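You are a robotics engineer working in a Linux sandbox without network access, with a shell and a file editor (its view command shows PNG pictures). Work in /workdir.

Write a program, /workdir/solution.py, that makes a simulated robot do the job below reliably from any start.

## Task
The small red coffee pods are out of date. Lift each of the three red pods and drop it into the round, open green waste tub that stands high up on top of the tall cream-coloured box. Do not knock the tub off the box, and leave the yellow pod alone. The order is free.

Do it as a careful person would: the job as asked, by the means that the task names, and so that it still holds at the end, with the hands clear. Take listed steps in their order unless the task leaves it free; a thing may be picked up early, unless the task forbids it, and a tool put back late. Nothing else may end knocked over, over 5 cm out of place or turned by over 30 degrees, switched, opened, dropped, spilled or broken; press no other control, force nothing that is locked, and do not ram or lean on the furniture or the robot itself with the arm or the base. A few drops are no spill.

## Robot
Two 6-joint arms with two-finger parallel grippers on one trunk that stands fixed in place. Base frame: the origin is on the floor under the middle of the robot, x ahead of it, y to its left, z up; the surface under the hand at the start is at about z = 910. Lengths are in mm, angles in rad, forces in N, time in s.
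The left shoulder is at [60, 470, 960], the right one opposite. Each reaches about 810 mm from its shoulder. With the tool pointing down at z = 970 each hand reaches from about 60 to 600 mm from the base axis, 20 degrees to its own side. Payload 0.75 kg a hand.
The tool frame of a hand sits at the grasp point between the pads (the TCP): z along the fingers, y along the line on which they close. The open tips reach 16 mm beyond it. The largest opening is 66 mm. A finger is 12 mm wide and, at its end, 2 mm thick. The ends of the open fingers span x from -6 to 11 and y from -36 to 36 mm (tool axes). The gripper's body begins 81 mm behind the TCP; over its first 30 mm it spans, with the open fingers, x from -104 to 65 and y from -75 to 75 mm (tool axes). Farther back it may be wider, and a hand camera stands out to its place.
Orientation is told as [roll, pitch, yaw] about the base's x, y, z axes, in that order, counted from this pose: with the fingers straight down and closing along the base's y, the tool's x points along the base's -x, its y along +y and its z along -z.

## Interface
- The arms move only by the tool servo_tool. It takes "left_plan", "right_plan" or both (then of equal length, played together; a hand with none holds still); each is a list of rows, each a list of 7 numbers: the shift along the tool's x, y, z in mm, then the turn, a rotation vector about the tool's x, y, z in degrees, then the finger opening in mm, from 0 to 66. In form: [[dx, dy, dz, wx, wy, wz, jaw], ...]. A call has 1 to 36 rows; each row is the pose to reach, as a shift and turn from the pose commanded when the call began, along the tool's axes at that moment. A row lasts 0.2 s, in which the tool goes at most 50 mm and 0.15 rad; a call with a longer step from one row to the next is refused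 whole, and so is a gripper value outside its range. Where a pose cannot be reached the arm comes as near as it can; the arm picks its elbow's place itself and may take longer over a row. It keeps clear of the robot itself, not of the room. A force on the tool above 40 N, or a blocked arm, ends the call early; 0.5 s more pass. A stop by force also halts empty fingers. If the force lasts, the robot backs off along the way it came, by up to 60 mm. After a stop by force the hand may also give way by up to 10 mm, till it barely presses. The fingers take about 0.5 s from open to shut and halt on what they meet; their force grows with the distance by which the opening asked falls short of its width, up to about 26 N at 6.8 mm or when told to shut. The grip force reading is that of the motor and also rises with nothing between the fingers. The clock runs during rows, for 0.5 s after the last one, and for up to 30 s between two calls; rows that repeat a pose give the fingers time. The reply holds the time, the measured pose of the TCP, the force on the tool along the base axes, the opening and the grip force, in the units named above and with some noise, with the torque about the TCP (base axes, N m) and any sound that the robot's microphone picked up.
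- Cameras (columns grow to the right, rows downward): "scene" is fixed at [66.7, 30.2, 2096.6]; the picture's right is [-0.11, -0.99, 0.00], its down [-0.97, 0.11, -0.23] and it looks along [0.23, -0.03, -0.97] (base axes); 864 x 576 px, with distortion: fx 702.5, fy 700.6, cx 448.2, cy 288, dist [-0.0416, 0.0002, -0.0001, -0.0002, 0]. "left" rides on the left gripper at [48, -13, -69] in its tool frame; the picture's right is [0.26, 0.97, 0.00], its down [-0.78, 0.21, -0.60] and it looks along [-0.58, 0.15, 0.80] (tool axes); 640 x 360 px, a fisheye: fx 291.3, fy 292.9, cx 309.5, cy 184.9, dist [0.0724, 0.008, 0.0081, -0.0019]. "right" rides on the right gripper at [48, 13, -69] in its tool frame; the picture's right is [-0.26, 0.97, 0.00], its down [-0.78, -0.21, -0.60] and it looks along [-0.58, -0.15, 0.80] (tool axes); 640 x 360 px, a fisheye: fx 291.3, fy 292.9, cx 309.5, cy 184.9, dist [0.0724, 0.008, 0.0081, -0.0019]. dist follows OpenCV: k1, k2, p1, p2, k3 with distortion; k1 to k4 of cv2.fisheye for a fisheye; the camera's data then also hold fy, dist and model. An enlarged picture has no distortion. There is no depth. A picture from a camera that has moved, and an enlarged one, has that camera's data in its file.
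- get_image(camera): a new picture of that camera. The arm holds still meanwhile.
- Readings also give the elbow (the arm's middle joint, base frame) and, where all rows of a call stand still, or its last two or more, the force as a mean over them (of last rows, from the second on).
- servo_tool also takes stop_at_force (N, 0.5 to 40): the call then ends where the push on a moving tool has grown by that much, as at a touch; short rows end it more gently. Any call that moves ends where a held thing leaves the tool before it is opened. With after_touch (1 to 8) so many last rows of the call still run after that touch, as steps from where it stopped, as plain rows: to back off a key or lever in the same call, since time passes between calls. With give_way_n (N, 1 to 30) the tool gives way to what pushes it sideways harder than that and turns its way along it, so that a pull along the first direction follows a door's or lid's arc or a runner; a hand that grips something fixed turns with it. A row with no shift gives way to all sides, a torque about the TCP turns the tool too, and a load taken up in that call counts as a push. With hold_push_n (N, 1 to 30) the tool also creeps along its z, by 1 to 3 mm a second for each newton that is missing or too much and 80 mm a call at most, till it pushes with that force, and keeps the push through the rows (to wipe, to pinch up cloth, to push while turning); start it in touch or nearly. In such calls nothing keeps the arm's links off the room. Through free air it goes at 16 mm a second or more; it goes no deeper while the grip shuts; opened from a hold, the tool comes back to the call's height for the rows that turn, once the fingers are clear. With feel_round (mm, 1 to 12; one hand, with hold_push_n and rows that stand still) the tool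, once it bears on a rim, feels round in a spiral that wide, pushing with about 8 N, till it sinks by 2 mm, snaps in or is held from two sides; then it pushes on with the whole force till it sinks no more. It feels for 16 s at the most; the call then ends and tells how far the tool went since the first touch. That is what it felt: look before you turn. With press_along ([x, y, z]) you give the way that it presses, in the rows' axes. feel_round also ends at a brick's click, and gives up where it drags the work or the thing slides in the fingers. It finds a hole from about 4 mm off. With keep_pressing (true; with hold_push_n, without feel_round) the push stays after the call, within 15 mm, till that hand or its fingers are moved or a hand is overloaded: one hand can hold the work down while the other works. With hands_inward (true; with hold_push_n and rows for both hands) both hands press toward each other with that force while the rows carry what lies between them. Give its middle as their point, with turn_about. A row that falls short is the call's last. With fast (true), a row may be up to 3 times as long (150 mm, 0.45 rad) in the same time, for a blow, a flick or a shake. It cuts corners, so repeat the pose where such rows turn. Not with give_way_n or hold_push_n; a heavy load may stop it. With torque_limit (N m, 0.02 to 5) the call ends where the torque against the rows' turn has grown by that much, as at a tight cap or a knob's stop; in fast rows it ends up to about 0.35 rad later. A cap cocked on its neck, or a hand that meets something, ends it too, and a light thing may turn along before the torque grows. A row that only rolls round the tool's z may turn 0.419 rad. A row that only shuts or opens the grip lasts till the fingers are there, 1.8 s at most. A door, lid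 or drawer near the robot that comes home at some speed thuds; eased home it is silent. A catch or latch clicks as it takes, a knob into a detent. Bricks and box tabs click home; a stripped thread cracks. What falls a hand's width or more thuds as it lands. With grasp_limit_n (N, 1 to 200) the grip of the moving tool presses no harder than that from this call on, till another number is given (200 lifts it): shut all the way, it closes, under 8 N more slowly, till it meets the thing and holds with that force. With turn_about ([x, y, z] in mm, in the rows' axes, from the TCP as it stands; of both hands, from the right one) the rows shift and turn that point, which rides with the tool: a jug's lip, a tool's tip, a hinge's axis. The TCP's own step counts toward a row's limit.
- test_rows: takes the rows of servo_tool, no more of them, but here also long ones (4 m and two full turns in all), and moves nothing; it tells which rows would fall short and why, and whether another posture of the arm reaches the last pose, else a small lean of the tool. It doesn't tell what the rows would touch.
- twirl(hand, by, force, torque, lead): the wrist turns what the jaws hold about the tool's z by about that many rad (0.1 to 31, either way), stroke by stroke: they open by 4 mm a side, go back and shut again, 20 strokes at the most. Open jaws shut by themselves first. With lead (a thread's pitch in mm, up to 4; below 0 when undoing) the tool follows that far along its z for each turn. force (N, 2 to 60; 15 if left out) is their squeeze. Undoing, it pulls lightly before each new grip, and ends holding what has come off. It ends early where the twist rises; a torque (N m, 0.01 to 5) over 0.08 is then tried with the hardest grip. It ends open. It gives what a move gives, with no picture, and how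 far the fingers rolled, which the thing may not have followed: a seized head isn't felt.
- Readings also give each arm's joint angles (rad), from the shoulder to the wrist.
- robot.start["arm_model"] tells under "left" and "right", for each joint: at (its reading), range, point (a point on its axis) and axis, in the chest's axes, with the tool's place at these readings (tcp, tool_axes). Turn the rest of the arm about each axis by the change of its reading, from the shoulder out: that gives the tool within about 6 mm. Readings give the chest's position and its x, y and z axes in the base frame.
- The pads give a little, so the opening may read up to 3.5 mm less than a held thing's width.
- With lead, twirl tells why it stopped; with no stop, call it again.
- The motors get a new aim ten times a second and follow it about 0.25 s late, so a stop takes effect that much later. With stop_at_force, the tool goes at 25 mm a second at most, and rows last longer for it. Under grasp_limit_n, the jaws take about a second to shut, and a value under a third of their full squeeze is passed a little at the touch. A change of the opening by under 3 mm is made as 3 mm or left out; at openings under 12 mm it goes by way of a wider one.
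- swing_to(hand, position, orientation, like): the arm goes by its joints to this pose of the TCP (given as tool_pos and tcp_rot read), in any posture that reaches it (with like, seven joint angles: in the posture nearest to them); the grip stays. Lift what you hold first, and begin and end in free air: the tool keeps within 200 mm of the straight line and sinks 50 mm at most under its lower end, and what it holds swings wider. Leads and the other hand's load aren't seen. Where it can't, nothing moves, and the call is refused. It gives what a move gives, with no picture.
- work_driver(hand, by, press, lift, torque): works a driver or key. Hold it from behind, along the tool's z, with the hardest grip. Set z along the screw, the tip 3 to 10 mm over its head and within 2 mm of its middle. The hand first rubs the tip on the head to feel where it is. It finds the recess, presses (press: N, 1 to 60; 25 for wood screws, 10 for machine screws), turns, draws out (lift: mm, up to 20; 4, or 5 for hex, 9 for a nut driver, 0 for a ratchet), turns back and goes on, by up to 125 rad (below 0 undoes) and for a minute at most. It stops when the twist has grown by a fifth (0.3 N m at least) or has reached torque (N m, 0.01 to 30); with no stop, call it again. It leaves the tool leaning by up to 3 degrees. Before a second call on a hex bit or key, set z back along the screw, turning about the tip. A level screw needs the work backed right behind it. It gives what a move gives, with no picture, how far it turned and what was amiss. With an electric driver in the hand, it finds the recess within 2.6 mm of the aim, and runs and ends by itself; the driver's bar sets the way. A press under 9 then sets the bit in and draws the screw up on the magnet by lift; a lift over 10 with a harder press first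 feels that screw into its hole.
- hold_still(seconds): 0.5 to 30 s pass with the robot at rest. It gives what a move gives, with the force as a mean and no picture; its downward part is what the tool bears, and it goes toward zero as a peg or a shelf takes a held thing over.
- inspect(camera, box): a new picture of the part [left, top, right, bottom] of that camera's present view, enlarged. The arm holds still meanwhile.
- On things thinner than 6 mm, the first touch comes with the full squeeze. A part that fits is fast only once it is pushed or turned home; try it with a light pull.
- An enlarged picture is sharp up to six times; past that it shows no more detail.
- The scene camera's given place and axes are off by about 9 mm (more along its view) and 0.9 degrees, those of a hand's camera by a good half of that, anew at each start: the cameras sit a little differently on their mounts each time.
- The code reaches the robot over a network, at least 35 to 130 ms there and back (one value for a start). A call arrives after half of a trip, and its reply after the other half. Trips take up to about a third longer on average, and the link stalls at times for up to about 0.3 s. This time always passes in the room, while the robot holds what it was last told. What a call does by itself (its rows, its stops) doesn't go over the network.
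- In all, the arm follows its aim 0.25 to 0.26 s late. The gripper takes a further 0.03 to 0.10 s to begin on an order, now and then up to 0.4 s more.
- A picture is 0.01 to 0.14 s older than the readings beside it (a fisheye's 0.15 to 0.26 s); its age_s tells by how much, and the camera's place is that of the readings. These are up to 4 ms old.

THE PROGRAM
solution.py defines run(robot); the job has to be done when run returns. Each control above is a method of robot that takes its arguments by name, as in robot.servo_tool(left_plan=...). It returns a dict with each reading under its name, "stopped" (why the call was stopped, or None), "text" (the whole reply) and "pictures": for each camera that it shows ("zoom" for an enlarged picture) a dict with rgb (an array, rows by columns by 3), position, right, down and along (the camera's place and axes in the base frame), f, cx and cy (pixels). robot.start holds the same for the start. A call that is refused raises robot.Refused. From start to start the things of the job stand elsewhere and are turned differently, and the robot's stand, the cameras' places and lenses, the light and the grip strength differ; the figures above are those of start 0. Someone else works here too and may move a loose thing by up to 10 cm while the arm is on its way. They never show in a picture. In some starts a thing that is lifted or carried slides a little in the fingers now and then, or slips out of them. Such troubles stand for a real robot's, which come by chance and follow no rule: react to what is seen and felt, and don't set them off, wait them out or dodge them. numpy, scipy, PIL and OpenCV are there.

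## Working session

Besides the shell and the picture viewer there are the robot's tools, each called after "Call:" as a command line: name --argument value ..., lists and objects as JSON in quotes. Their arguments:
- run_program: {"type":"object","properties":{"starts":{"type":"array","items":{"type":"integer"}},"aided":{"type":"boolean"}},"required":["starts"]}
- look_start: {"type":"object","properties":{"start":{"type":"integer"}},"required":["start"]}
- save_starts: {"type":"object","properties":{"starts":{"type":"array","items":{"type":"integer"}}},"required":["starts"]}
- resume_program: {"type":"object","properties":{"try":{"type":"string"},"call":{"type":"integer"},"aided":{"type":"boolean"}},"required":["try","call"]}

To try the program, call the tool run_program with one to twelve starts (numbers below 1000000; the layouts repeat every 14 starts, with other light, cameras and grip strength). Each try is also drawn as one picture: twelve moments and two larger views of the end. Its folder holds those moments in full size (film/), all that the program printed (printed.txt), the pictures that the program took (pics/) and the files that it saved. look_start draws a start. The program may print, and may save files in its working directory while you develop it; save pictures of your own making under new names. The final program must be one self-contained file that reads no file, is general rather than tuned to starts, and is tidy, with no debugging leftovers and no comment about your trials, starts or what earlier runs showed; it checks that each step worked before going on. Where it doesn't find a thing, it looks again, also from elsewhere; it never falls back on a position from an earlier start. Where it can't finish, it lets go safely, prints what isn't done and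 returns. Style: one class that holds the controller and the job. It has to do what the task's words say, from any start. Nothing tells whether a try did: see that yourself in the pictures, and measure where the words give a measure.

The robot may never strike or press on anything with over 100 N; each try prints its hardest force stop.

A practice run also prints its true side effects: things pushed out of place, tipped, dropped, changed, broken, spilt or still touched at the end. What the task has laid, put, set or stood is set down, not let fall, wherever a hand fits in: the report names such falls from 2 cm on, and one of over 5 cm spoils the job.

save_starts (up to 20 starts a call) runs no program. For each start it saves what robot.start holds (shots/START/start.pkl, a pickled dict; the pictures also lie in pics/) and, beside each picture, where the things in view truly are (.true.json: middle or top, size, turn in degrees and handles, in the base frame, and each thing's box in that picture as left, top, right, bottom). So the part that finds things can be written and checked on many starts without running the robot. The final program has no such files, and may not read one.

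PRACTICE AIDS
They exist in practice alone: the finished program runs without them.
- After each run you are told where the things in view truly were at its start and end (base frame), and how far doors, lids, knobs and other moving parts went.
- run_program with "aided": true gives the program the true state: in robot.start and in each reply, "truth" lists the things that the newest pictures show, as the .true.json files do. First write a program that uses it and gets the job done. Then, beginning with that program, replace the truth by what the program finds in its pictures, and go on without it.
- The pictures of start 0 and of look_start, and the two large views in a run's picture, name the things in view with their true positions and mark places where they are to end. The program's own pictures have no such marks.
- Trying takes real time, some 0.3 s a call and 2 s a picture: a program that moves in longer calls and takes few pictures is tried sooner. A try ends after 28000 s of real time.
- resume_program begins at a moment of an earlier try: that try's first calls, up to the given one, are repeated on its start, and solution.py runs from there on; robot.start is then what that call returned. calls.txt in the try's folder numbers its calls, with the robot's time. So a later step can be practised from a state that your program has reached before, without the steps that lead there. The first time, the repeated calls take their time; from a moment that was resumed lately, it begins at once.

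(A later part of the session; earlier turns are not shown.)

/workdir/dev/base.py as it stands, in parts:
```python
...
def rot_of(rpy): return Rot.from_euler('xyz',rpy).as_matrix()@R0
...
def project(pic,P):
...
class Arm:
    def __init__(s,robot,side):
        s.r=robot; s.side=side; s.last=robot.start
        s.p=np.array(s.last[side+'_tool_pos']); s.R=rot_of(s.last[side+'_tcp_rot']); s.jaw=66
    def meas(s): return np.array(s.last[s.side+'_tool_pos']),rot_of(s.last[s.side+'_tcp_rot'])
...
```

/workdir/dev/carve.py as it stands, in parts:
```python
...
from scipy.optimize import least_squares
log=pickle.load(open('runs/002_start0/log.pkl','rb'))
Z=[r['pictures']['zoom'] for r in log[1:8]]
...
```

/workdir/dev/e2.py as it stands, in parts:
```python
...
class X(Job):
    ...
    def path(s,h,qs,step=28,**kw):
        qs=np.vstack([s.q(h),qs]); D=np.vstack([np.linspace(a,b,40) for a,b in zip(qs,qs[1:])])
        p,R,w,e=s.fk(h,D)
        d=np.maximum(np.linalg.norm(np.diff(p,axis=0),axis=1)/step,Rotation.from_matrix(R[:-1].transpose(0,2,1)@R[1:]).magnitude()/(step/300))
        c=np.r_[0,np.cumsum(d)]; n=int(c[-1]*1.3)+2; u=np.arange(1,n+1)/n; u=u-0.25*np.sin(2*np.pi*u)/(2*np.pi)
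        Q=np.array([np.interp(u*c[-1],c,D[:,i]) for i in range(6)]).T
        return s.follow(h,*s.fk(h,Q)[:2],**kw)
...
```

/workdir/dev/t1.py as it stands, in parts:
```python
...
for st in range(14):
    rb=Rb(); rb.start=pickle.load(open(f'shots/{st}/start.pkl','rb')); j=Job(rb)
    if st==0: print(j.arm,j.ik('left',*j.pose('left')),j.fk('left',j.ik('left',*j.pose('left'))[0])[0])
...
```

```bash
cd /workdir; cut -c1-220 runs/003_start0/printed.txt | head -32; cat > dev/showlog.py <<'E'
import sys,pickle,cv2,numpy as np
log=pickle.load(open(sys.argv[1]+'/log.pkl','rb')); tags=sys.argv[2].split(','); key=sys.argv[3]; cols=int(sys.argv[4]); sc=float(sys.argv[5])
ims=[]
for e in log:
    if e['tag'] in tags and key in e:
        im=e[key]['rgb'][:,:,::-1].copy(); cv2.putText(im,e['tag'],(4,20),0,0.7,(255,0,255),2); ims.append(im)
h=max(i.shape[0] for i in ims); w=max(i.shape[1] for i in ims)
ims=[cv2.copyMakeBorder(i,0,h-i.shape[0],0,w-i.shape[1],0) for i in ims]
while len(ims)%cols: ims.append(np.zeros((h,w,3),np.uint8))
cv2.imwrite(sys.argv[6],cv2.resize(np.vstack([np.hstack(ims[k:k+cols]) for k in range(0,len(ims),cols)]),None,fx=sc,fy=sc,interpolation=cv2.INTER_AREA))
E
python3 dev/showlog.py runs/003_start0 far,b50,b0,closed zoom 4 0.7 dev/m1.png; python3 dev/showlog.py runs/003_start0 far,b0,closed,lifted,pre,over pic 4 0.55 dev/m2.png
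```

```text
POD [314. 134. 923.] (np.float64(1.581264848706351), 'left', np.float64(-52.50000000000001), np.float64(25.0), np.float64(43.44101781711151), np.float64(116.30153513211289), np.float64(56.463231453599406))
via 0 40
 t 5.3 left cmd [ 283.24  174.09 1044.06] err [1.86 2.41 2.54] [ 0.39 -0.48  0.19] F [1.4, 0.2, 8.0] w 60.1 0.0 None []
[[272.0, -36.0, 923.0], [465.0, 74.0, 923.0], [314.0, 134.0, 923.0], [480.0, 130.0, 923.0]]
 t 8.4 left cmd [301.25 150.62 980.62] err [0.55 0.68 2.08] [ 0.39 -0.48  0.19] F [1.5, 0.3, 6.8] w 60.1 0.0 None []
 t 11.2 left cmd [314.11 133.85 935.3 ] err [0.49 1.65 0.1 ] [ 0.38 -0.37  0.14] F [1.1, -1.7, 7.6] w 60.1 0.2 None []
 t 14.6 left cmd [314.11 133.85 935.3 ] err [ 0.09  2.25 -2.5 ] [ 0.68 -0.2   0.17] F [-2.4, 4.0, 1.6] w 30.2 9.8 None []
 t 17.5 left cmd [306.39 143.91 992.49] err [ -0.29   3.49 -14.69] [2.1  0.68 0.23] F [0.2, -0.6, -9.4] w 30.2 9.5 None []
via 38 32.800336637590135
 t 21.6 left cmd [ 360.94   45.13 1205.  ] err [-1.74 -0.03 -3.7 ] [ 0.97 -0.21 -0.24] F [-7.2, 11.8, -9.8] w 30.2 9.6 None []
 t 24.4 left cmd [ 400.  -10. 1185.] err [-0.6 -0.4 -5.2] [ 0.94 -0.17  0.01] F [-13.4, 20.2, -15.9] w 30.2 9.8 None []
 t 26.4 left cmd [ 400.  -10. 1185.] err [-0.3 -1.5 -4.7] [ 0.8  -0.06 -0.03] F [-13.9, 18.4, -14.8] w 48.1 0.1 None []
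 t 28.7 left cmd [ 360.94   45.13 1205.  ] err [  3.96  -6.73 -18.8 ] [ 2.09  0.89 -0.08] F [11.2, -16.3, 11.6] w 48.1 0.0 None []
POD [272. -36. 923.] (np.float64(3.0164169054309697), 'left', np.float64(0.0), np.float64(35.0), np.float64(35.5806702809209), np.float64(184.24624242850888), np.float64(40.6884912846167))
via 39 35.907287709658156
 t 33.6 left cmd [ 207.17  -44.55 1068.06] err [-0.27 -2.25 -1.76] [-0.19 -0.49 -0.33] F [1.9, -1.8, 3.7] w 60.1 0.1 None []
 t 35.2 left cmd [ 202.19  -36.   1033.57] err [ 0.91 -0.2  -3.97] [ 0.33 -0.41 -0.06] F [1.5, 12.0, -3.3] w 60.1 0.1 None []
[[272.0, -36.0, 923.0], [465.0, 74.0, 923.0], [417.0, -13.0, 1103.0], [480.0, 130.0, 923.0]]
 t 38.3 left cmd [242.34 -36.   976.23] err [-0.14  1.4  -2.03] [ 0.56 -0.41 -0.18] F [-1.2, -3.7, 5.6] w 60.1 0.1 None []
 t 41.0 left cmd [271.02 -36.   935.27] err [ 0.58  1.8  -0.47] [ 0.56 -0.41 -0.18] F [-1.1, -4.1, 5.9] w 60.1 0.0 None []
 t 44.7 left cmd [271.02 -36.   935.27] err [ 1.18  2.   -1.27] [ 0.65 -0.53 -0.22] F [-3.1, 12.8, 2.9] w 32.4 8.9 None []
 t 47.6 left cmd [253.81 -36.   989.84] err [  3.09   0.8  -26.24] [ 2.95 -0.23  0.3 ] F [0.5, 0.8, -8.1] w 32.4 9.0 None []
via 39 32.800336637590135
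 t 52.1 left cmd [ 340.84   22.61 1210.04] err [  1.56  -7.41 -18.94] [ 1.98  0.27 -0.03] F [9.4, -16.9, 8.8] w 32.4 9.2 None []
 t 53.5 left cmd [ 360.94   45.13 1205.  ] err [  3.56  -7.83 -18.5 ] [1.74 0.49 0.21] F [7.9, -13.4, 6.4] w 32.4 9.0 None []
 t 56.3 left cmd [ 400.  -10. 1185.] err [-0.5 -0.2 -4.4] [ 0.8  -0.06  0.14] F [-15.3, 19.6, -15.8] w 32.4 9.0 None []
 t 58.4 left cmd [ 400.  -10. 1185.] err [-0.1 -0.3 -3.7] [0.94 0.04 0.14] F [-11.8, 15.5, -12.7] w 48.4 0.1 None []
 t 60.6 left cmd [ 360.94   45.13 1205.  ] err [  4.46  -6.43 -16.2 ] [2.45 0.88 0.17] F [9.7, -14.4, 9.9] w 48.4 0.1 None []
POD [465.  74. 923.] (np.float64(14.107812619974709), 'left', np.float64(-105.00000000000001), np.float64(40.0), np.float64(25.509845785965595), np.float64(19.65801931174786), np.float64(32.35162707954805))
via 47 35.907287709658156
 t 65.1 left cmd [ 483.49  128.82 1069.29] err [1.61 0.58 1.01] [ 0.45 -0.77  0.39] F [0.4, -1.6, 2.9] w 60.5 0.0 None []
 t 66.7 left cmd [ 485.37  150.01 1026.97] err [ 3.03  0.79 -0.97] [ 0.42 -0.43  0.06] F [-4.5, 0.7, 1.3] w 60.5 0.1 None []
```

View /workdir/dev/m1.png

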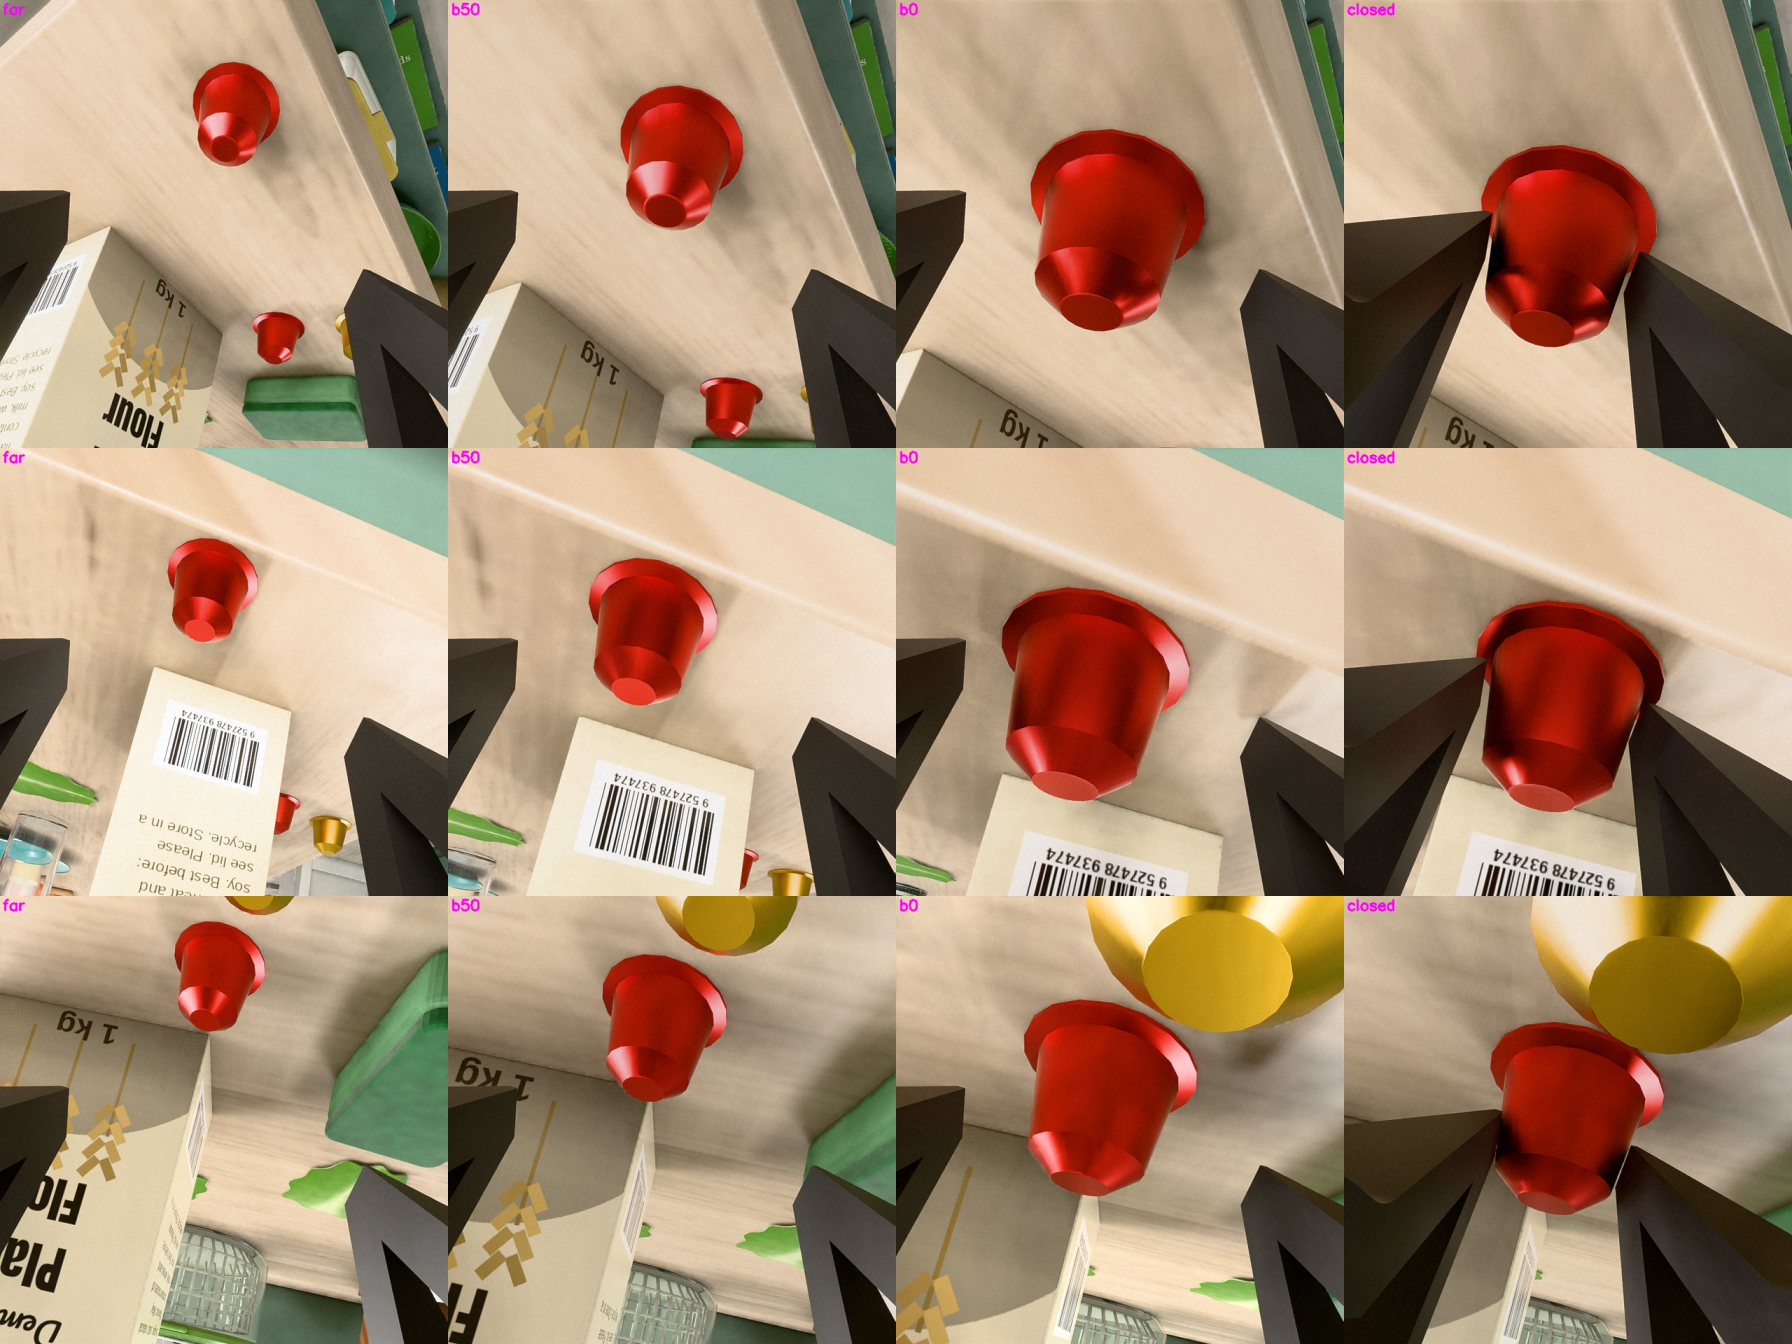

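View /workdir/dev/m2.png

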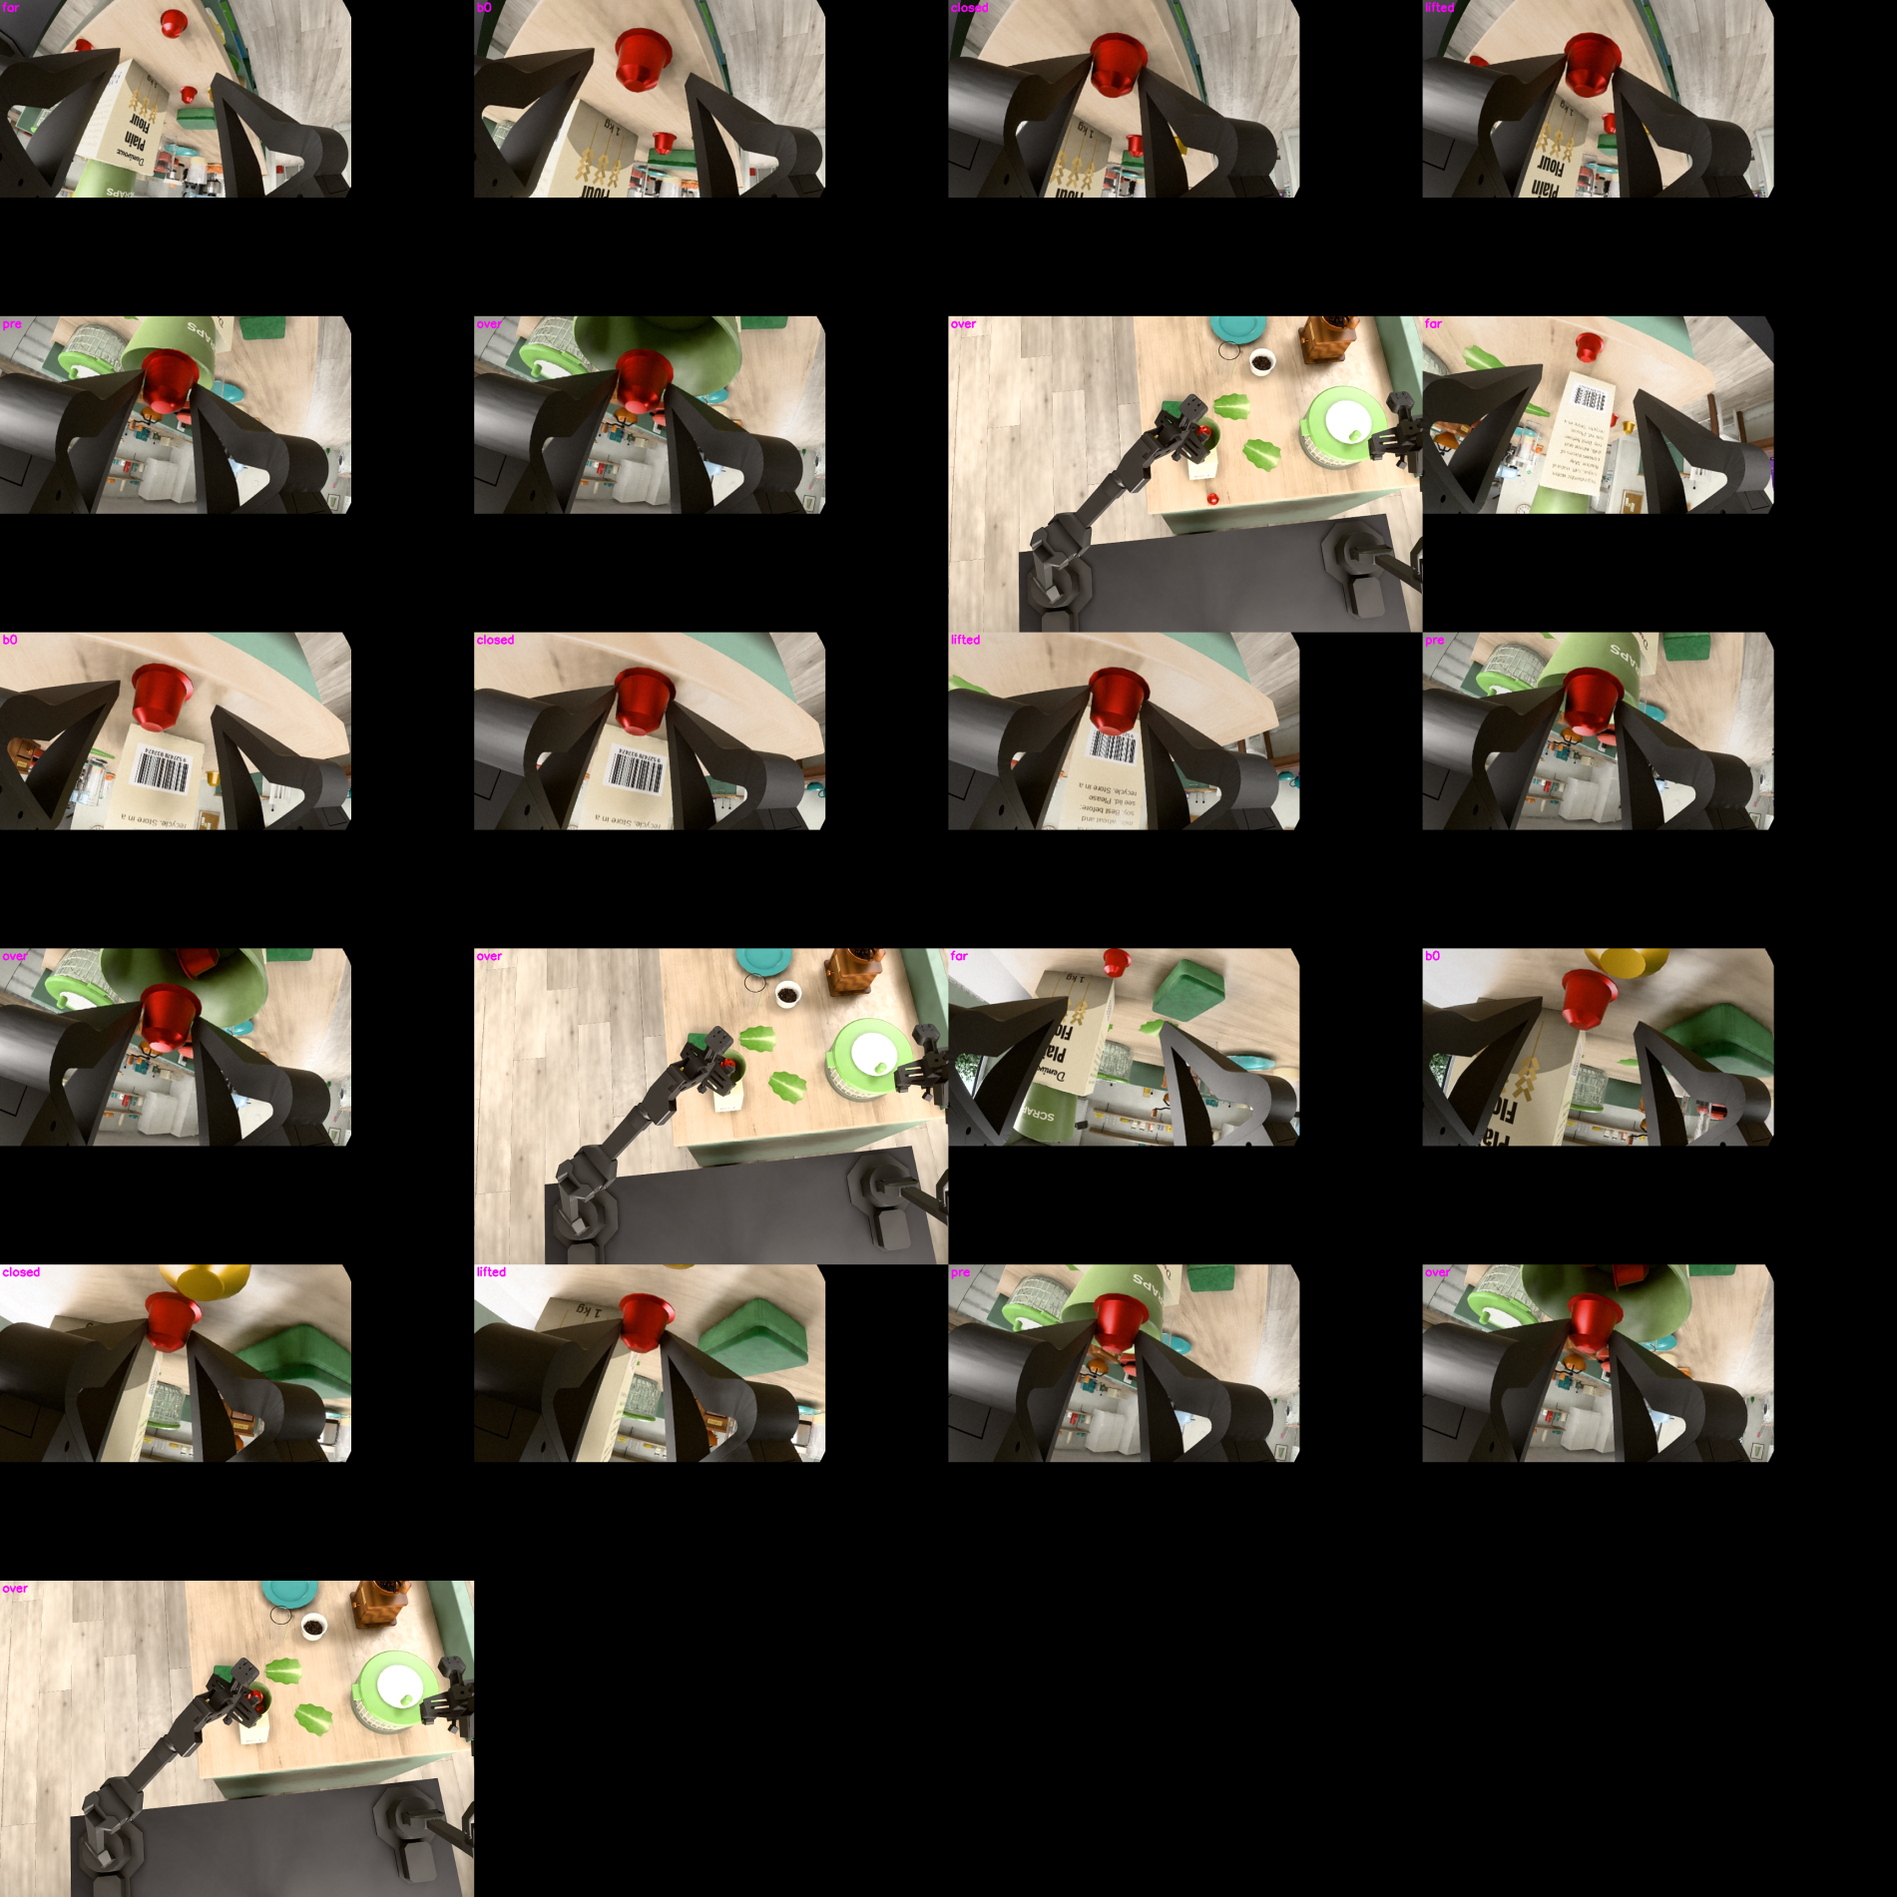

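```bash
cd /workdir; cat > dev/fitpod.py <<'E'
import sys; sys.path.insert(0,'dev')
from base import *
from scipy.optimize import least_squares
np.set_printoptions(precision=2,suppress=True,linewidth=200)
def rays(pic,uv):
    a=(uv[:,0]-pic['cx'])/pic['f']; b=(uv[:,1]-pic['cy'])/pic.get('fy',pic['f'])
    d=np.outer(a,pic['right'])+np.outer(b,pic['down'])+pic['along']; return d/np.linalg.norm(d,axis=1)[:,None]
def blob(pic,P):
    im=cv2.GaussianBlur(pic['rgb'].astype(np.float32),(0,0),1); m=((im[...,0]+im[...,2]-2*im[...,1])/(im[...,0]+20)>.3).astype(np.uint8)
    cs=[c[:,0] for c in cv2.findContours(m,cv2.RETR_EXTERNAL,cv2.CHAIN_APPROX_NONE)[0] if cv2.contourArea(c)>1500]
    return max(cs,key=len).astype(float)
ang=np.linspace(0,2*np.pi,48,endpoint=False); D=np.c_[np.cos(ang),np.sin(ang)]
data=[]
for run in ('003_start0','003_start3'):
    for e in pickle.load(open(f'runs/{run}/log.pkl','rb')):
        if e['tag'] in('far','b50','b0'):
            z=e['zoom']; r=rays(z,blob(z,e['target'])); m=r.mean(0); m/=np.linalg.norm(m); u=np.cross(m,z['down']); u/=np.linalg.norm(u); B=np.array([u,np.cross(m,u),m])
            c=r@B.T; data.append((e,B,((c[:,:2]/c[:,2:])@D.T).max(0)))
def res1(x,sh,d):
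    e,B,sup=d; prof=[(17.4,0),(17.4,sh[0]),(sh[1],sh[2]),(sh[3],sh[4])]
    M=np.vstack([np.c_[r*D,np.full(48,h)] for r,h in prof])
    c=(M@Rot.from_rotvec([x[3],x[4],0]).as_matrix().T+x[:3]-e['zoom']['position'])@B.T
    return (((c[:,:2]/c[:,2:])@D.T).max(0)-sup)*np.linalg.norm(x[:3]-e['zoom']['position'])
def res(x): return np.concatenate([res1(x[5+5*i:10+5*i],x[:5],d) for i,d in enumerate(data)])
x0=np.r_[1,11.7,21,5.5,27,np.concatenate([np.r_[d[0]['target'][:2],910,0,0] for d in data])]
s=least_squares(res,x0,loss='soft_l1',f_scale=.3); print(s.x[:5],np.std(s.fun))
for i,d in enumerate(data):
    x=s.x[5+5*i:10+5*i]; print(d[0]['tag'],x[:3]-[*d[0]['target'][:2],910],np.degrees(x[3:]),res1(x,s.x[:5],d).std().round(2),'in tool',(x[:3]-d[0]['pose'][0])@d[0]['pose'][1], 'cam in tool',(d[0]['zoom']['position']-d[0]['pose'][0])@d[0]['pose'][1],(d[0]['pic']['position']-d[0]['pose'][0])@d[0]['pose'][1])
E
python3 dev/fitpod.py
```

```text
[ 0.82 11.7  19.21  7.04 23.92] 0.5743261291510582
far [-6.88 11.05 13.44] [-42.71 135.49] 0.45 in tool [ 17.24  -3.15 127.81] cam in tool [ 48.66 -13.17 -69.5 ] [ 48.62 -13.16 -69.59]
b50 [-6.83  6.93  7.06] [-40.78 -22.61] 0.71 in tool [17.3  -2.8  64.32] cam in tool [ 48.53 -12.87 -69.54] [ 48.53 -12.87 -69.54]
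b0 [-8.54  4.65  5.24] [-32.99 -41.97] 0.98 in tool [15.8  -5.49 14.83] cam in tool [ 48.4  -12.85 -69.6 ] [ 48.4  -12.85 -69.6 ]
far [-4.11 -5.92  9.72] [ 1.98 -3.72] 0.18 in tool [ 10.84  -6.29 127.07] cam in tool [ 48.96 -12.52 -69.  ] [ 48.96 -12.52 -69.  ]
b50 [-4.92 -6.79  5.42] [ 2.35 -4.81] 0.15 in tool [13.71 -8.69 62.27] cam in tool [ 48.42 -12.46 -69.55] [ 48.45 -12.46 -69.68]
b0 [-5.27 -6.8   1.93] [ 3.24 -6.19] 0.14 in tool [17.15 -8.84 15.77] cam in tool [ 48.82 -12.47 -69.33] [ 48.82 -12.57 -69.34]
far [ 0.92 11.21 -3.68] [-73.69 -47.59] 0.78 in tool [ 22.68  -5.46 136.33] cam in tool [ 47.91 -13.62 -69.23] [ 47.91 -13.62 -69.23]
b50 [ 0.07  7.2  -2.16] [-73.39 -58.51] 0.87 in tool [17.81 -4.13 70.  ] cam in tool [ 48.25 -13.57 -69.15] [ 48.19 -13.57 -69.23]
b0 [-0.65  3.45 -1.62] [-71.51 -68.74] 0.99 in tool [14.66 -3.18 22.26] cam in tool [ 48.04 -13.69 -69.21] [ 48.04 -13.69 -69.21]
far [3.66 5.93 7.1 ] [ 2.75 -3.25] 0.09 in tool [ 12.24   3.75 138.2 ] cam in tool [ 47.53 -12.96 -68.68] [ 47.49 -12.96 -68.77]
b50 [-1.24  0.27  3.98] [ 1.23 -4.31] 0.11 in tool [12.15 -2.72 72.08] cam in tool [ 47.7  -13.2  -68.93] [ 47.66 -13.2  -69.02]
b0 [-3.83 -3.72  1.65] [-0.05 -5.22] 0.12 in tool [12.   -7.47 24.16] cam in tool [ 47.29 -13.22 -68.96] [ 47.29 -13.22 -68.96]
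far [-7.99 13.16  9.9 ] [ -30.95 -216.22] 0.46 in tool [ 16.05  -5.2  122.13] cam in tool [ 47.5  -13.05 -69.02] [ 47.5  -13.05 -69.02]
b50 [-5.62  8.55 10.24] [108.51 -93.81] 0.53 in tool [16.7  -5.99 61.87] cam in tool [ 47.14 -12.95 -68.78] [ 47.09 -12.95 -68.87]
b0 [-2.23 -1.8   5.18] [-27.6  -93.35] 1.09 in tool [ 7.25 -3.66 19.78] cam in tool [ 47.35 -13.13 -68.66] [ 47.35 -13.13 -68.66]
far [ 0.4  -8.55 17.12] [-0.04 -4.87] 0.1 in tool [ -8.01  -8.51 117.9 ] cam in tool [ 47.76 -13.38 -68.99] [ 47.76 -13.38 -68.99]
b50 [-2.71 -9.84 11.67] [-0.11 -5.57] 0.11 in tool [ 6.14 -9.74 65.57] cam in tool [ 47.6  -13.4  -69.09] [ 47.54 -13.4  -69.17]
b0 [ -4.89 -11.01   7.22] [-0.95 -7.  ] 0.15 in tool [  5.32 -14.28  18.61] cam in tool [ 47.44 -13.23 -69.1 ] [ 47.44 -13.23 -69.1 ]
```

```bash
cd /workdir; python3 - <<'E'
s=open('dev/fitpod.py').read()
s=s.replace("s=least_squares(res,x0,","""for i,d in enumerate(data):
    x=x0[5+5*i:10+5*i]; x[:3]=least_squares(lambda p:res1(np.r_[p,0,0],x0[:5],d),x[:3]).x
s=least_squares(res,x0,x_scale=np.r_[[.3]*5,[1,1,1,.01,.01]*len(data)],""")
s=s[:s.index(", 'cam in tool'")]+")\n"
open('dev/fitpod.py','w').write(s)
E
python3 dev/fitpod.py
```

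```text
[ 1.19 11.55 20.01  5.87 25.41] 0.0832411971970531
far [-2.05 10.21  0.79] [ 4.35 -2.55] 0.1 in tool [ 19.33   0.03 140.84]
b50 [-4.75  5.73 -1.4 ] [ 3.95 -2.8 ] 0.09 in tool [18.86 -1.98 72.94]
b0 [-6.35  2.94 -3.18] [ 2.2  -3.99] 0.06 in tool [16.91 -4.88 23.61]
far [-3.21 -5.87  8.37] [ 1.96 -2.54] 0.14 in tool [ 10.88  -6.24 128.69]
b50 [-4.25 -6.73  4.34] [ 2.42 -3.46] 0.09 in tool [13.79 -8.63 63.54]
b0 [-4.91 -6.74  0.92] [ 3.22 -3.55] 0.06 in tool [17.45 -8.78 16.79]
far [ -2.72  15.68 -11.38] [ 2.09 -3.97] 0.1 in tool [ 30.17 -10.17 140.11]
b50 [ -4.34  10.84 -11.31] [ 1.67 -3.98] 0.06 in tool [25.43 -9.36 75.57]
b0 [ -5.31   6.9  -11.36] [ 2.01 -4.06] 0.08 in tool [22.46 -8.6  28.45]
far [4.16 5.48 5.83] [ 2.82 -3.17] 0.1 in tool [ 12.18   3.86 139.62]
b50 [-0.89 -0.03  2.85] [ 2.28 -3.46] 0.09 in tool [12.22 -2.63 73.3 ]
b0 [-3.53 -4.01  0.68] [ 0.88 -4.3 ] 0.08 in tool [12.04 -7.42 25.21]
far [-3.8  10.05 -3.38] [ 3.84 -2.41] 0.07 in tool [ 18.89  -1.96 135.73]
b50 [-5.94  3.28 -3.49] [ 3.05 -2.79] 0.06 in tool [19.18 -7.84 76.25]
b0 [-7.87 -1.63 -4.5 ] [ 2.13 -2.86] 0.06 in tool [13.4  -9.13 27.39]
far [ 1.29 -8.96 15.85] [ 0.6  -3.87] 0.07 in tool [ -8.1   -8.46 119.5 ]
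b50 [ -2.03 -10.16  10.56] [ 0.6  -4.41] 0.05 in tool [ 6.17 -9.69 66.91]
b0 [ -4.55 -11.17   6.22] [ 0.62 -4.53] 0.07 in tool [  5.59 -14.26  19.65]
```

```bash
cd /workdir; cat > dev/fitfinger.py <<'E'
import sys; sys.path.insert(0,'dev')
from base import *
from scipy.optimize import least_squares
from scipy.ndimage import map_coordinates
np.set_printoptions(precision=2,suppress=True,linewidth=200)
def edges(sh,jaw):
    x0,x1,t0,a,b,c,dy=sh; out=[]
    for s in(-1,1):
        h=jaw/2+dy
        A=np.array([x0-a*36,s*h,-20]);B=np.array([x0,s*h,16]);C=np.array([x1,s*h,16]);D=np.array([x1,s*(h+t0),16]);E=np.array([x1+b*36,s*(h+t0+c*36),-20])
        for (p,q,n) in((A,B,14),(B,C,6),(D,E,14)):
            u=(np.arange(n)+.8)/(n+.6); out+=[(p+(q-p)*k,q-p,s) for k in u]
    return np.array([o[0] for o in out]),np.array([o[1] for o in out]),np.array([o[2] for o in out])
def toolcam(pic,pose):
    p,R=pose; c=dict(pic); c['position']=(pic['position']-p)@R
    for k in('right','down','along'): c[k]=pic[k]@R
    return c
def geom(c,sh,jaw,d):
    P,T,S=edges(sh,jaw); uv=project(c,P-d); t=project(c,P-d+T*.01)-uv; t/=np.linalg.norm(t,axis=1)[:,None]
    return uv,np.c_[t[:,1],-t[:,0]]*-S[:,None]
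items=[]
for st in range(20):
    d=pickle.load(open(f'shots/{st}/start.pkl','rb'))
    for h in('left','right'): items.append((f'{st}{h}',toolcam(d['pictures'][h],(np.array(d[h+'_tool_pos']),rot_of(d[h+'_tcp_rot']))),66))
for run in ('003_start0','003_start3'):
    for e in pickle.load(open(f'runs/{run}/log.pkl','rb')):
        if e['tag'] in('far','b0'): items.append((run+e['tag'],toolcam(e['zoom'],e['pose']),e['state']['left_grip_width']))
sh=np.array([-2.5,7.5,2,.45,.27,.42,0])
G=np.mgrid[-12:13:2,-12:13:2,-12:13:2].reshape(3,-1).T.astype(float)
L=[np.log(cv2.GaussianBlur(it[1]['rgb'].astype(np.float32).mean(2),(0,0),1)+10) for it in items]
def samp(l,uv): return map_coordinates(l,[uv[...,1],uv[...,0]],order=1,mode='nearest')
ds=[]
for (n,c,jaw),l in zip(items,L):
    P,T,S=edges(sh,jaw); uv,nn=geom(c,sh,jaw,np.zeros(3)); U=project(c,(P[None]-G[:,None]).reshape(-1,3)).reshape(len(G),-1,2); w=c['f']/60
    sc=np.clip(samp(l,U+nn*w)-samp(l,U-nn*w),-.7,.7).mean(1); ds.append(G[sc.argmax()])
ds=np.array(ds)
for it,rng in enumerate((2.5,2,1.5,1,1)):
    obs=[]
    for (n,c,jaw),l,d in zip(items,L,ds):
        uv,nn=geom(c,sh,jaw,d); k=np.linspace(-1,1,41)*rng*c['f']/90; U=uv[:,None]+k[:,None]*nn[:,None]
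        g=samp(np.exp(l),U+nn[:,None]*.7)-samp(np.exp(l),U-nn[:,None]*.7); obs.append(U[np.arange(len(U)),g.argmax(1)])
    def r1(sh,d,i):
        n,c,jaw=items[i]; uv,nn=geom(c,sh,jaw,d); return ((obs[i]-uv)*nn).sum(1)*90/c['f']
    def res(x):
        D=x[7:].reshape(-1,3); return np.r_[np.concatenate([r1(x[:7],D[i],i) for i in range(len(items))]),D[:40,0].mean()*3,x[6]*30]
    sp=np.zeros((len(items)*68+2,7+3*len(items)),bool); sp[:,:7]=1; sp[-2]=1
    for i in range(len(items)): sp[68*i:68*i+68,7+3*i:10+3*i]=1
    sp[-2,7:]=0
    def res(x):
        D=x[7:].reshape(-1,3); return np.r_[np.concatenate([r1(x[:7],D[i],i) for i in range(len(items))]),(x[0]+x[1]-5)*30,x[6]*30]
    s=least_squares(res,np.r_[sh,ds.ravel()],jac_sparsity=sp,loss='soft_l1',f_scale=.2,max_nfev=25,x_scale=np.r_[1,1,1,.03,.03,.03,1,np.ones(ds.size)]); sh=s.x[:7]; ds=s.x[7:].reshape(-1,3); print(sh,np.median(np.abs(s.fun)))
for i,(n,c,jaw) in enumerate(items): print(n,ds[i],c['position']+ds[i],np.median(np.abs(r1(sh,ds[i],i))).round(2))
print(ds[:40:2].mean(0),ds[1:40:2].mean(0),ds[:40].std(0))
ims=[]
for i in (0,3,40):
    n,c,jaw=items[i]; im=c['rgb'][:,:,::-1].copy()
    for u in geom(c,sh,jaw,ds[i])[0]: cv2.circle(im,tuple(u.round().astype(int)),1,(255,0,255),-1)
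    ims.append(cv2.copyMakeBorder(im,0,640-im.shape[0],0,0,0))
cv2.imwrite('dev/m1.png',np.hstack(ims))
E
python3 dev/fitfinger.py
```

```text
[-2.56  7.56  2.16  0.44  0.27  0.37  0.  ] 1.1270273908047033
[-2.7   7.7   2.74  0.42  0.26  0.37 -0.  ] 0.9648390148665718
[-2.7   7.7   2.75  0.41  0.25  0.38 -0.  ] 0.7879848350090068
[-2.72  7.72  3.39  0.4   0.25  0.37 -0.  ] 0.5822355501108385
[-2.72  7.72  3.12  0.4   0.25  0.37 -0.  ] 0.566741502186094
0left [9.52 3.98 4.38] [ 57.98  -8.15 -64.76] 0.58
0right [15.21 -0.75  5.75] [ 63.    13.31 -64.61] 0.68
1left [ 1.8  14.48 -0.61] [ 49.66   1.15 -69.75] 0.57
1right [ -7.15  11.08 -15.39] [ 41.79  23.32 -85.62] 0.44
2left [11.78 12.98  7.75] [ 58.72  -0.19 -61.6 ] 0.64
2right [  0.26 -10.53   2.37] [ 48.24   0.61 -68.07] 0.57
3left [-8.66 12.11  5.15] [ 39.54  -1.29 -64.22] 0.48
3right [-6.63 13.04 10.42] [ 42.73  25.39 -60.31] 0.58
4left [ 7.74  6.23 15.04] [ 54.54  -5.58 -52.44] 0.53
4right [-13.11 -14.22 -11.88] [ 33.37  -1.15 -82.34] 0.67
5left [-4.31  6.89  2.34] [ 43.24  -6.35 -66.7 ] 0.43
5right [14.56  0.4   4.67] [ 62.61  12.16 -65.32] 0.72
6left [-11.11   6.59   7.6 ] [ 37.15  -5.74 -61.54] 0.6
6right [ -8.87 -11.99  16.24] [ 38.13   2.04 -54.5 ] 0.52
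7left [ 2.42 11.64 16.8 ] [ 50.81  -0.49 -52.34] 0.63
7right [ -6.49 -14.26   0.24] [ 40.63  -0.12 -70.59] 0.8
8left [ 5.87 12.67  1.46] [ 54.12  -0.6  -67.54] 0.57
8right [ -8.43  14.45 -21.66] [ 40.54  27.45 -92.34] 0.55
9left [ 1.22 12.85 14.84] [ 48.29  -0.12 -54.25] 0.62
9right [ -8.03 -12.22  -3.1 ] [ 39.61  -0.98 -73.74] 0.56
10left [ -8.09  11.41 -10.25] [ 40.1   -1.39 -79.41] 0.59
10right [ -7.3  -10.41  -8.75] [ 41.22   3.43 -79.09] 0.5
11left [ -5.47   8.98 -12.51] [ 42.48  -4.39 -81.51] 0.81
11right [  7.11 -14.22  -0.24] [ 56.26  -1.66 -70.62] 0.38
12left [9.53 8.16 1.88] [ 57.94  -4.69 -67.39] 0.61
12right [-10.19   8.04   4.76] [ 38.02  21.7  -66.03] 0.65
13left [12.62  8.15 13.99] [ 60.28  -4.95 -55.28] 0.47
13right [ 11.31 -11.72 -16.18] [ 59.44   0.04 -85.76] 0.73
14left [ 4.18 12.57  9.01] [ 52.04  -1.26 -59.53] 0.71
14right [ 5.17 12.01 17.18] [ 53.97  24.02 -53.38] 0.58
15left [ 3.99 -4.41 15.1 ] [ 52.25 -16.24 -53.94] 0.73
15right [-13.77   7.93  -6.55] [ 32.87  21.28 -77.  ] 0.26
16left [12.84  1.63  7.82] [ 60.28 -10.61 -61.22] 0.69
16right [13.2   0.01 13.5 ] [ 59.54  12.36 -57.  ] 0.75
17left [-2.54 10.46 -9.87] [ 44.39  -1.43 -78.89] 0.43
17right [-12.64  10.54   9.31] [ 34.38  22.4  -61.18] 0.72
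18left [-5.46 12.53  4.03] [ 41.85   0.12 -65.04] 0.6
18right [ -7.22  -8.68 -19.34] [ 39.86   3.17 -89.58] 0.31
19left [11.15  5.59 14.16] [ 58.6   -7.46 -55.09] 0.48
19right [ 9.04 -9.75 13.09] [ 56.89   1.91 -57.2 ] 0.58
003_start0far [ -5.49 -12.29   5.09] [ 43.17 -25.46 -64.41] 0.41
003_start0b0 [ -3.02 -12.45   4.14] [ 45.38 -25.3  -65.46] 0.45
003_start0far [15.3  10.69 -1.24] [ 64.26  -1.82 -70.25] 0.67
003_start0b0 [16.02 11.9  -6.31] [ 64.84  -0.57 -75.64] 0.51
003_start0far [-1.37 -0.42 -1.51] [ 46.54 -14.04 -70.73] 0.33
003_start0b0 [12.49  4.92 -5.93] [ 60.53  -8.78 -75.14] 0.47
003_start3far [-7.88 13.34 -6.7 ] [ 39.65   0.38 -75.38] 0.56
003_start3b0 [-10.92  -7.29 -11.19] [ 36.37 -20.51 -80.15] 0.55
003_start3far [-12.63  -5.81   4.28] [ 34.88 -18.86 -64.74] 0.55
003_start3b0 [-8.01 -8.04  3.96] [ 39.35 -21.18 -64.7 ] 0.39
003_start3far [  2.4  -13.6    9.86] [ 50.16 -26.98 -59.13] 0.39
003_start3b0 [-11.68  -3.05 -13.98] [ 35.76 -16.28 -83.07] 0.58
[2.45 8.77 5.41] [-1.7  -2.06 -0.28] [ 9.    9.77 10.71]
```

View /workdir/dev/m1.png

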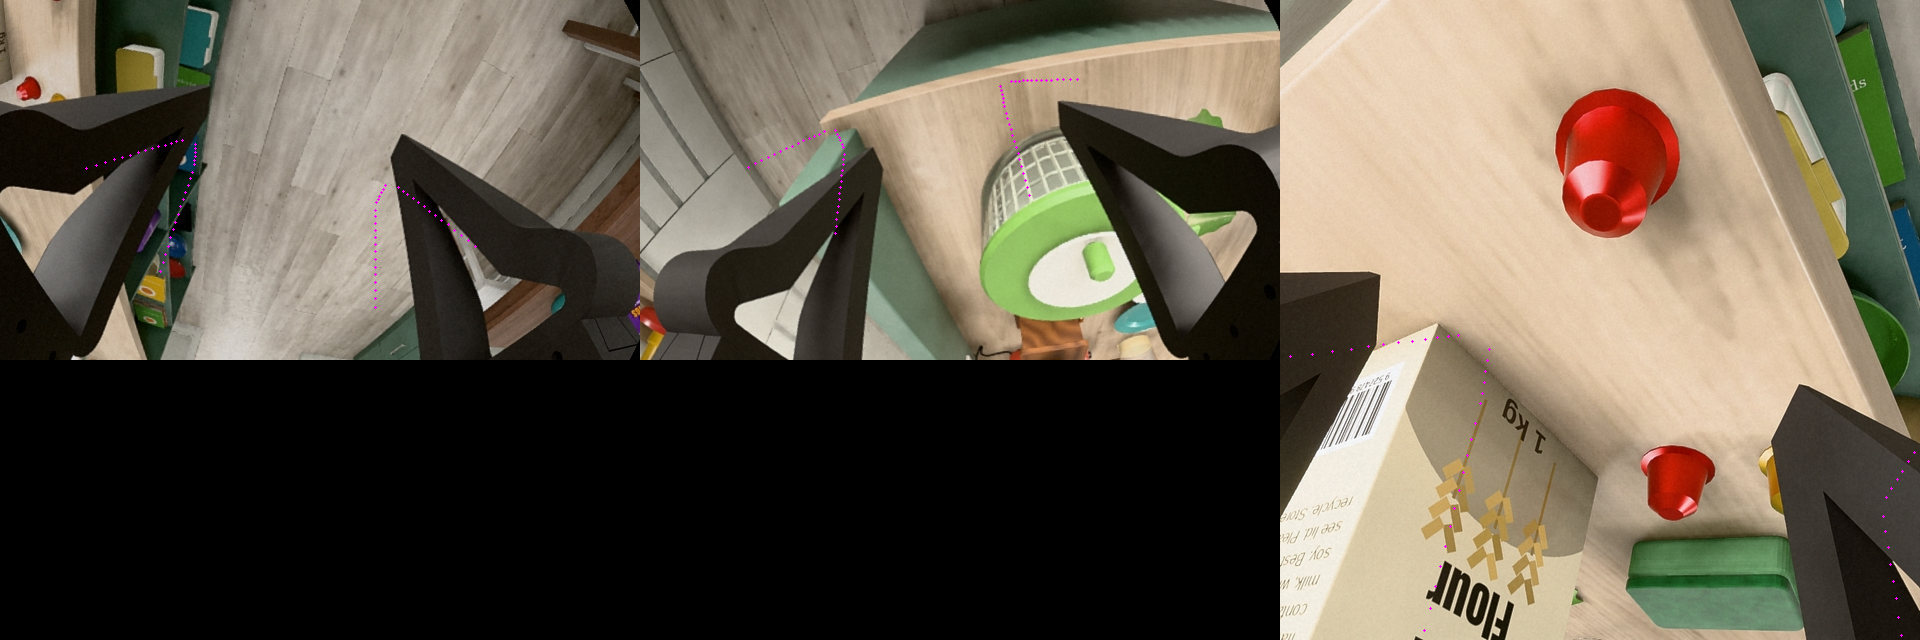

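```bash
cd /workdir; sed -i 's/\*-S\[:,None\]/*S[:,None]/' dev/fitfinger.py; python3 dev/fitfinger.py
```

```text
[-1.3   6.3   1.26  0.4   0.21  0.43 -0.01] 0.3940655422581444
[-2.43  7.43  0.47  0.23  0.21  0.44  0.  ] 0.1871924213838953
[-2.64  7.64 -0.05  0.2   0.2   0.45  0.  ] 0.17624568408880548
[-2.65  7.65 -0.02  0.19  0.21  0.43  0.  ] 0.16900326409403316
[-2.66  7.66 -0.02  0.19  0.21  0.43  0.  ] 0.16431024850225184
0left [-5.64  2.14 -6.02] [ 42.82  -9.99 -75.15] 0.2
0right [-3.56 -4.34  0.05] [ 44.24   9.72 -70.32] 0.18
1left [  1.43  -5.03 -10.27] [ 49.29 -18.37 -79.41] 0.32
1right [-1.02 -6.43 -3.49] [ 47.92   5.81 -73.72] 0.2
2left [-3.93 -2.18 -2.18] [ 43.02 -15.35 -71.53] 0.18
2right [ 4.02 -1.18  1.85] [ 52.     9.97 -68.58] 0.1
3left [  5.81  -2.2  -17.43] [ 54.01 -15.6  -86.8 ] 0.19
3right [-5.96 -6.09  7.27] [ 43.4    6.25 -63.45] 0.1
4left [  3.3   -1.57 -14.02] [ 50.09 -13.37 -81.49] 0.09
4right [0.6  0.33 5.02] [ 47.08  13.41 -65.43] 0.2
5left [ 2.61 -0.32 -6.85] [ 50.16 -13.56 -75.9 ] 0.21
5right [-4.92 -1.91  3.38] [ 43.13   9.85 -66.61] 0.11
6left [ 6.24  2.52 -6.99] [ 54.5   -9.82 -76.13] 0.08
6right [-3.6  -2.2  10.47] [ 43.4   11.82 -60.27] 0.16
7left [ 0.65 -0.31  6.7 ] [ 49.03 -12.45 -62.44] 0.11
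7right [-2.77 -0.81  2.18] [ 44.36  13.33 -68.66] 0.14
8left [ 0.27  1.1  -4.04] [ 48.52 -12.17 -73.03] 0.13
8right [-4.2  -3.79  4.62] [ 44.77   9.21 -66.06] 0.29
9left [ 0.19  2.39 -0.04] [ 47.26 -10.58 -69.13] 0.22
9right [-1.29 -1.05  0.31] [ 46.34  10.19 -70.33] 0.1
10left [ 4.19  3.86 -3.2 ] [ 52.38  -8.94 -72.36] 0.12
10right [-1.61 -0.53 -0.59] [ 46.91  13.32 -70.93] 0.14
11left [-0.3   0.04 -3.1 ] [ 47.65 -13.32 -72.09] 0.08
11right [-1.73  2.65 -3.11] [ 47.42  15.21 -73.49] 0.17
12left [ 5.75 -1.88 -4.09] [ 54.16 -14.73 -73.35] 0.18
12right [-2.56 -6.94  7.96] [ 45.65   6.73 -62.83] 0.11
13left [ 3.73 -3.37 -1.82] [ 51.39 -16.47 -71.09] 0.1
13right [ 4.37  3.96 -9.11] [ 52.49  15.71 -78.69] 0.17
14left [-7.07  0.51 -4.85] [ 40.78 -13.32 -73.39] 0.18
14right [ 1.24 -6.57 -2.82] [ 50.04   5.43 -73.38] 0.14
15left [-9.38 -5.4   1.37] [ 38.88 -17.23 -67.67] 0.36
15right [-2.52 -4.18  9.28] [ 44.13   9.18 -61.17] 0.14
16left [-1.46  1.31 -9.91] [ 45.99 -10.93 -78.95] 0.26
16right [-4.39 -2.42  4.93] [ 41.96   9.93 -65.57] 0.3
17left [  5.1   -3.21 -11.52] [ 52.03 -15.1  -80.55] 0.27
17right [-3.91 -1.8   5.57] [ 43.12  10.05 -64.91] 0.28
18left [ 7.49 -3.49 -4.66] [ 54.8  -15.9  -73.73] 0.17
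18right [-3.75  1.29  2.72] [ 43.33  13.14 -67.52] 0.24
19left [-7.45  6.   10.52] [ 40.    -7.05 -58.73] 0.1
19right [1.03 4.02 2.72] [ 48.88  15.68 -67.57] 0.11
003_start0far [-6.87  4.26 -3.88] [ 41.79  -8.9  -73.38] 0.2
003_start0b0 [-6.75  3.9  -3.7 ] [ 41.66  -8.94 -73.3 ] 0.21
003_start0far [-7.25  3.47 -4.09] [ 41.71  -9.05 -73.09] 0.26
003_start0b0 [-7.11  3.67 -3.68] [ 41.7   -8.8  -73.02] 0.19
003_start0far [-9.31  1.11  2.58] [ 38.6  -12.51 -66.65] 0.32
003_start0b0 [-6.34  4.75 -4.06] [ 41.7   -8.94 -73.27] 0.16
003_start3far [-0.27  3.36 -3.39] [ 47.26  -9.6  -72.06] 0.15
003_start3b0 [-0.    3.61 -3.09] [ 47.29  -9.61 -72.05] 0.21
003_start3far [-0.15  3.49 -2.97] [ 47.35  -9.56 -72.  ] 0.18
003_start3b0 [-0.04  3.48 -3.36] [ 47.32  -9.66 -72.02] 0.19
003_start3far [-0.18  3.83 -3.07] [ 47.58  -9.55 -72.06] 0.15
003_start3b0 [ 0.1   3.51 -3.5 ] [ 47.54  -9.72 -72.6 ] 0.15
[ 0.58 -0.45 -4.62] [-1.83 -1.9   2.46] [4.14 3.17 6.61]
```

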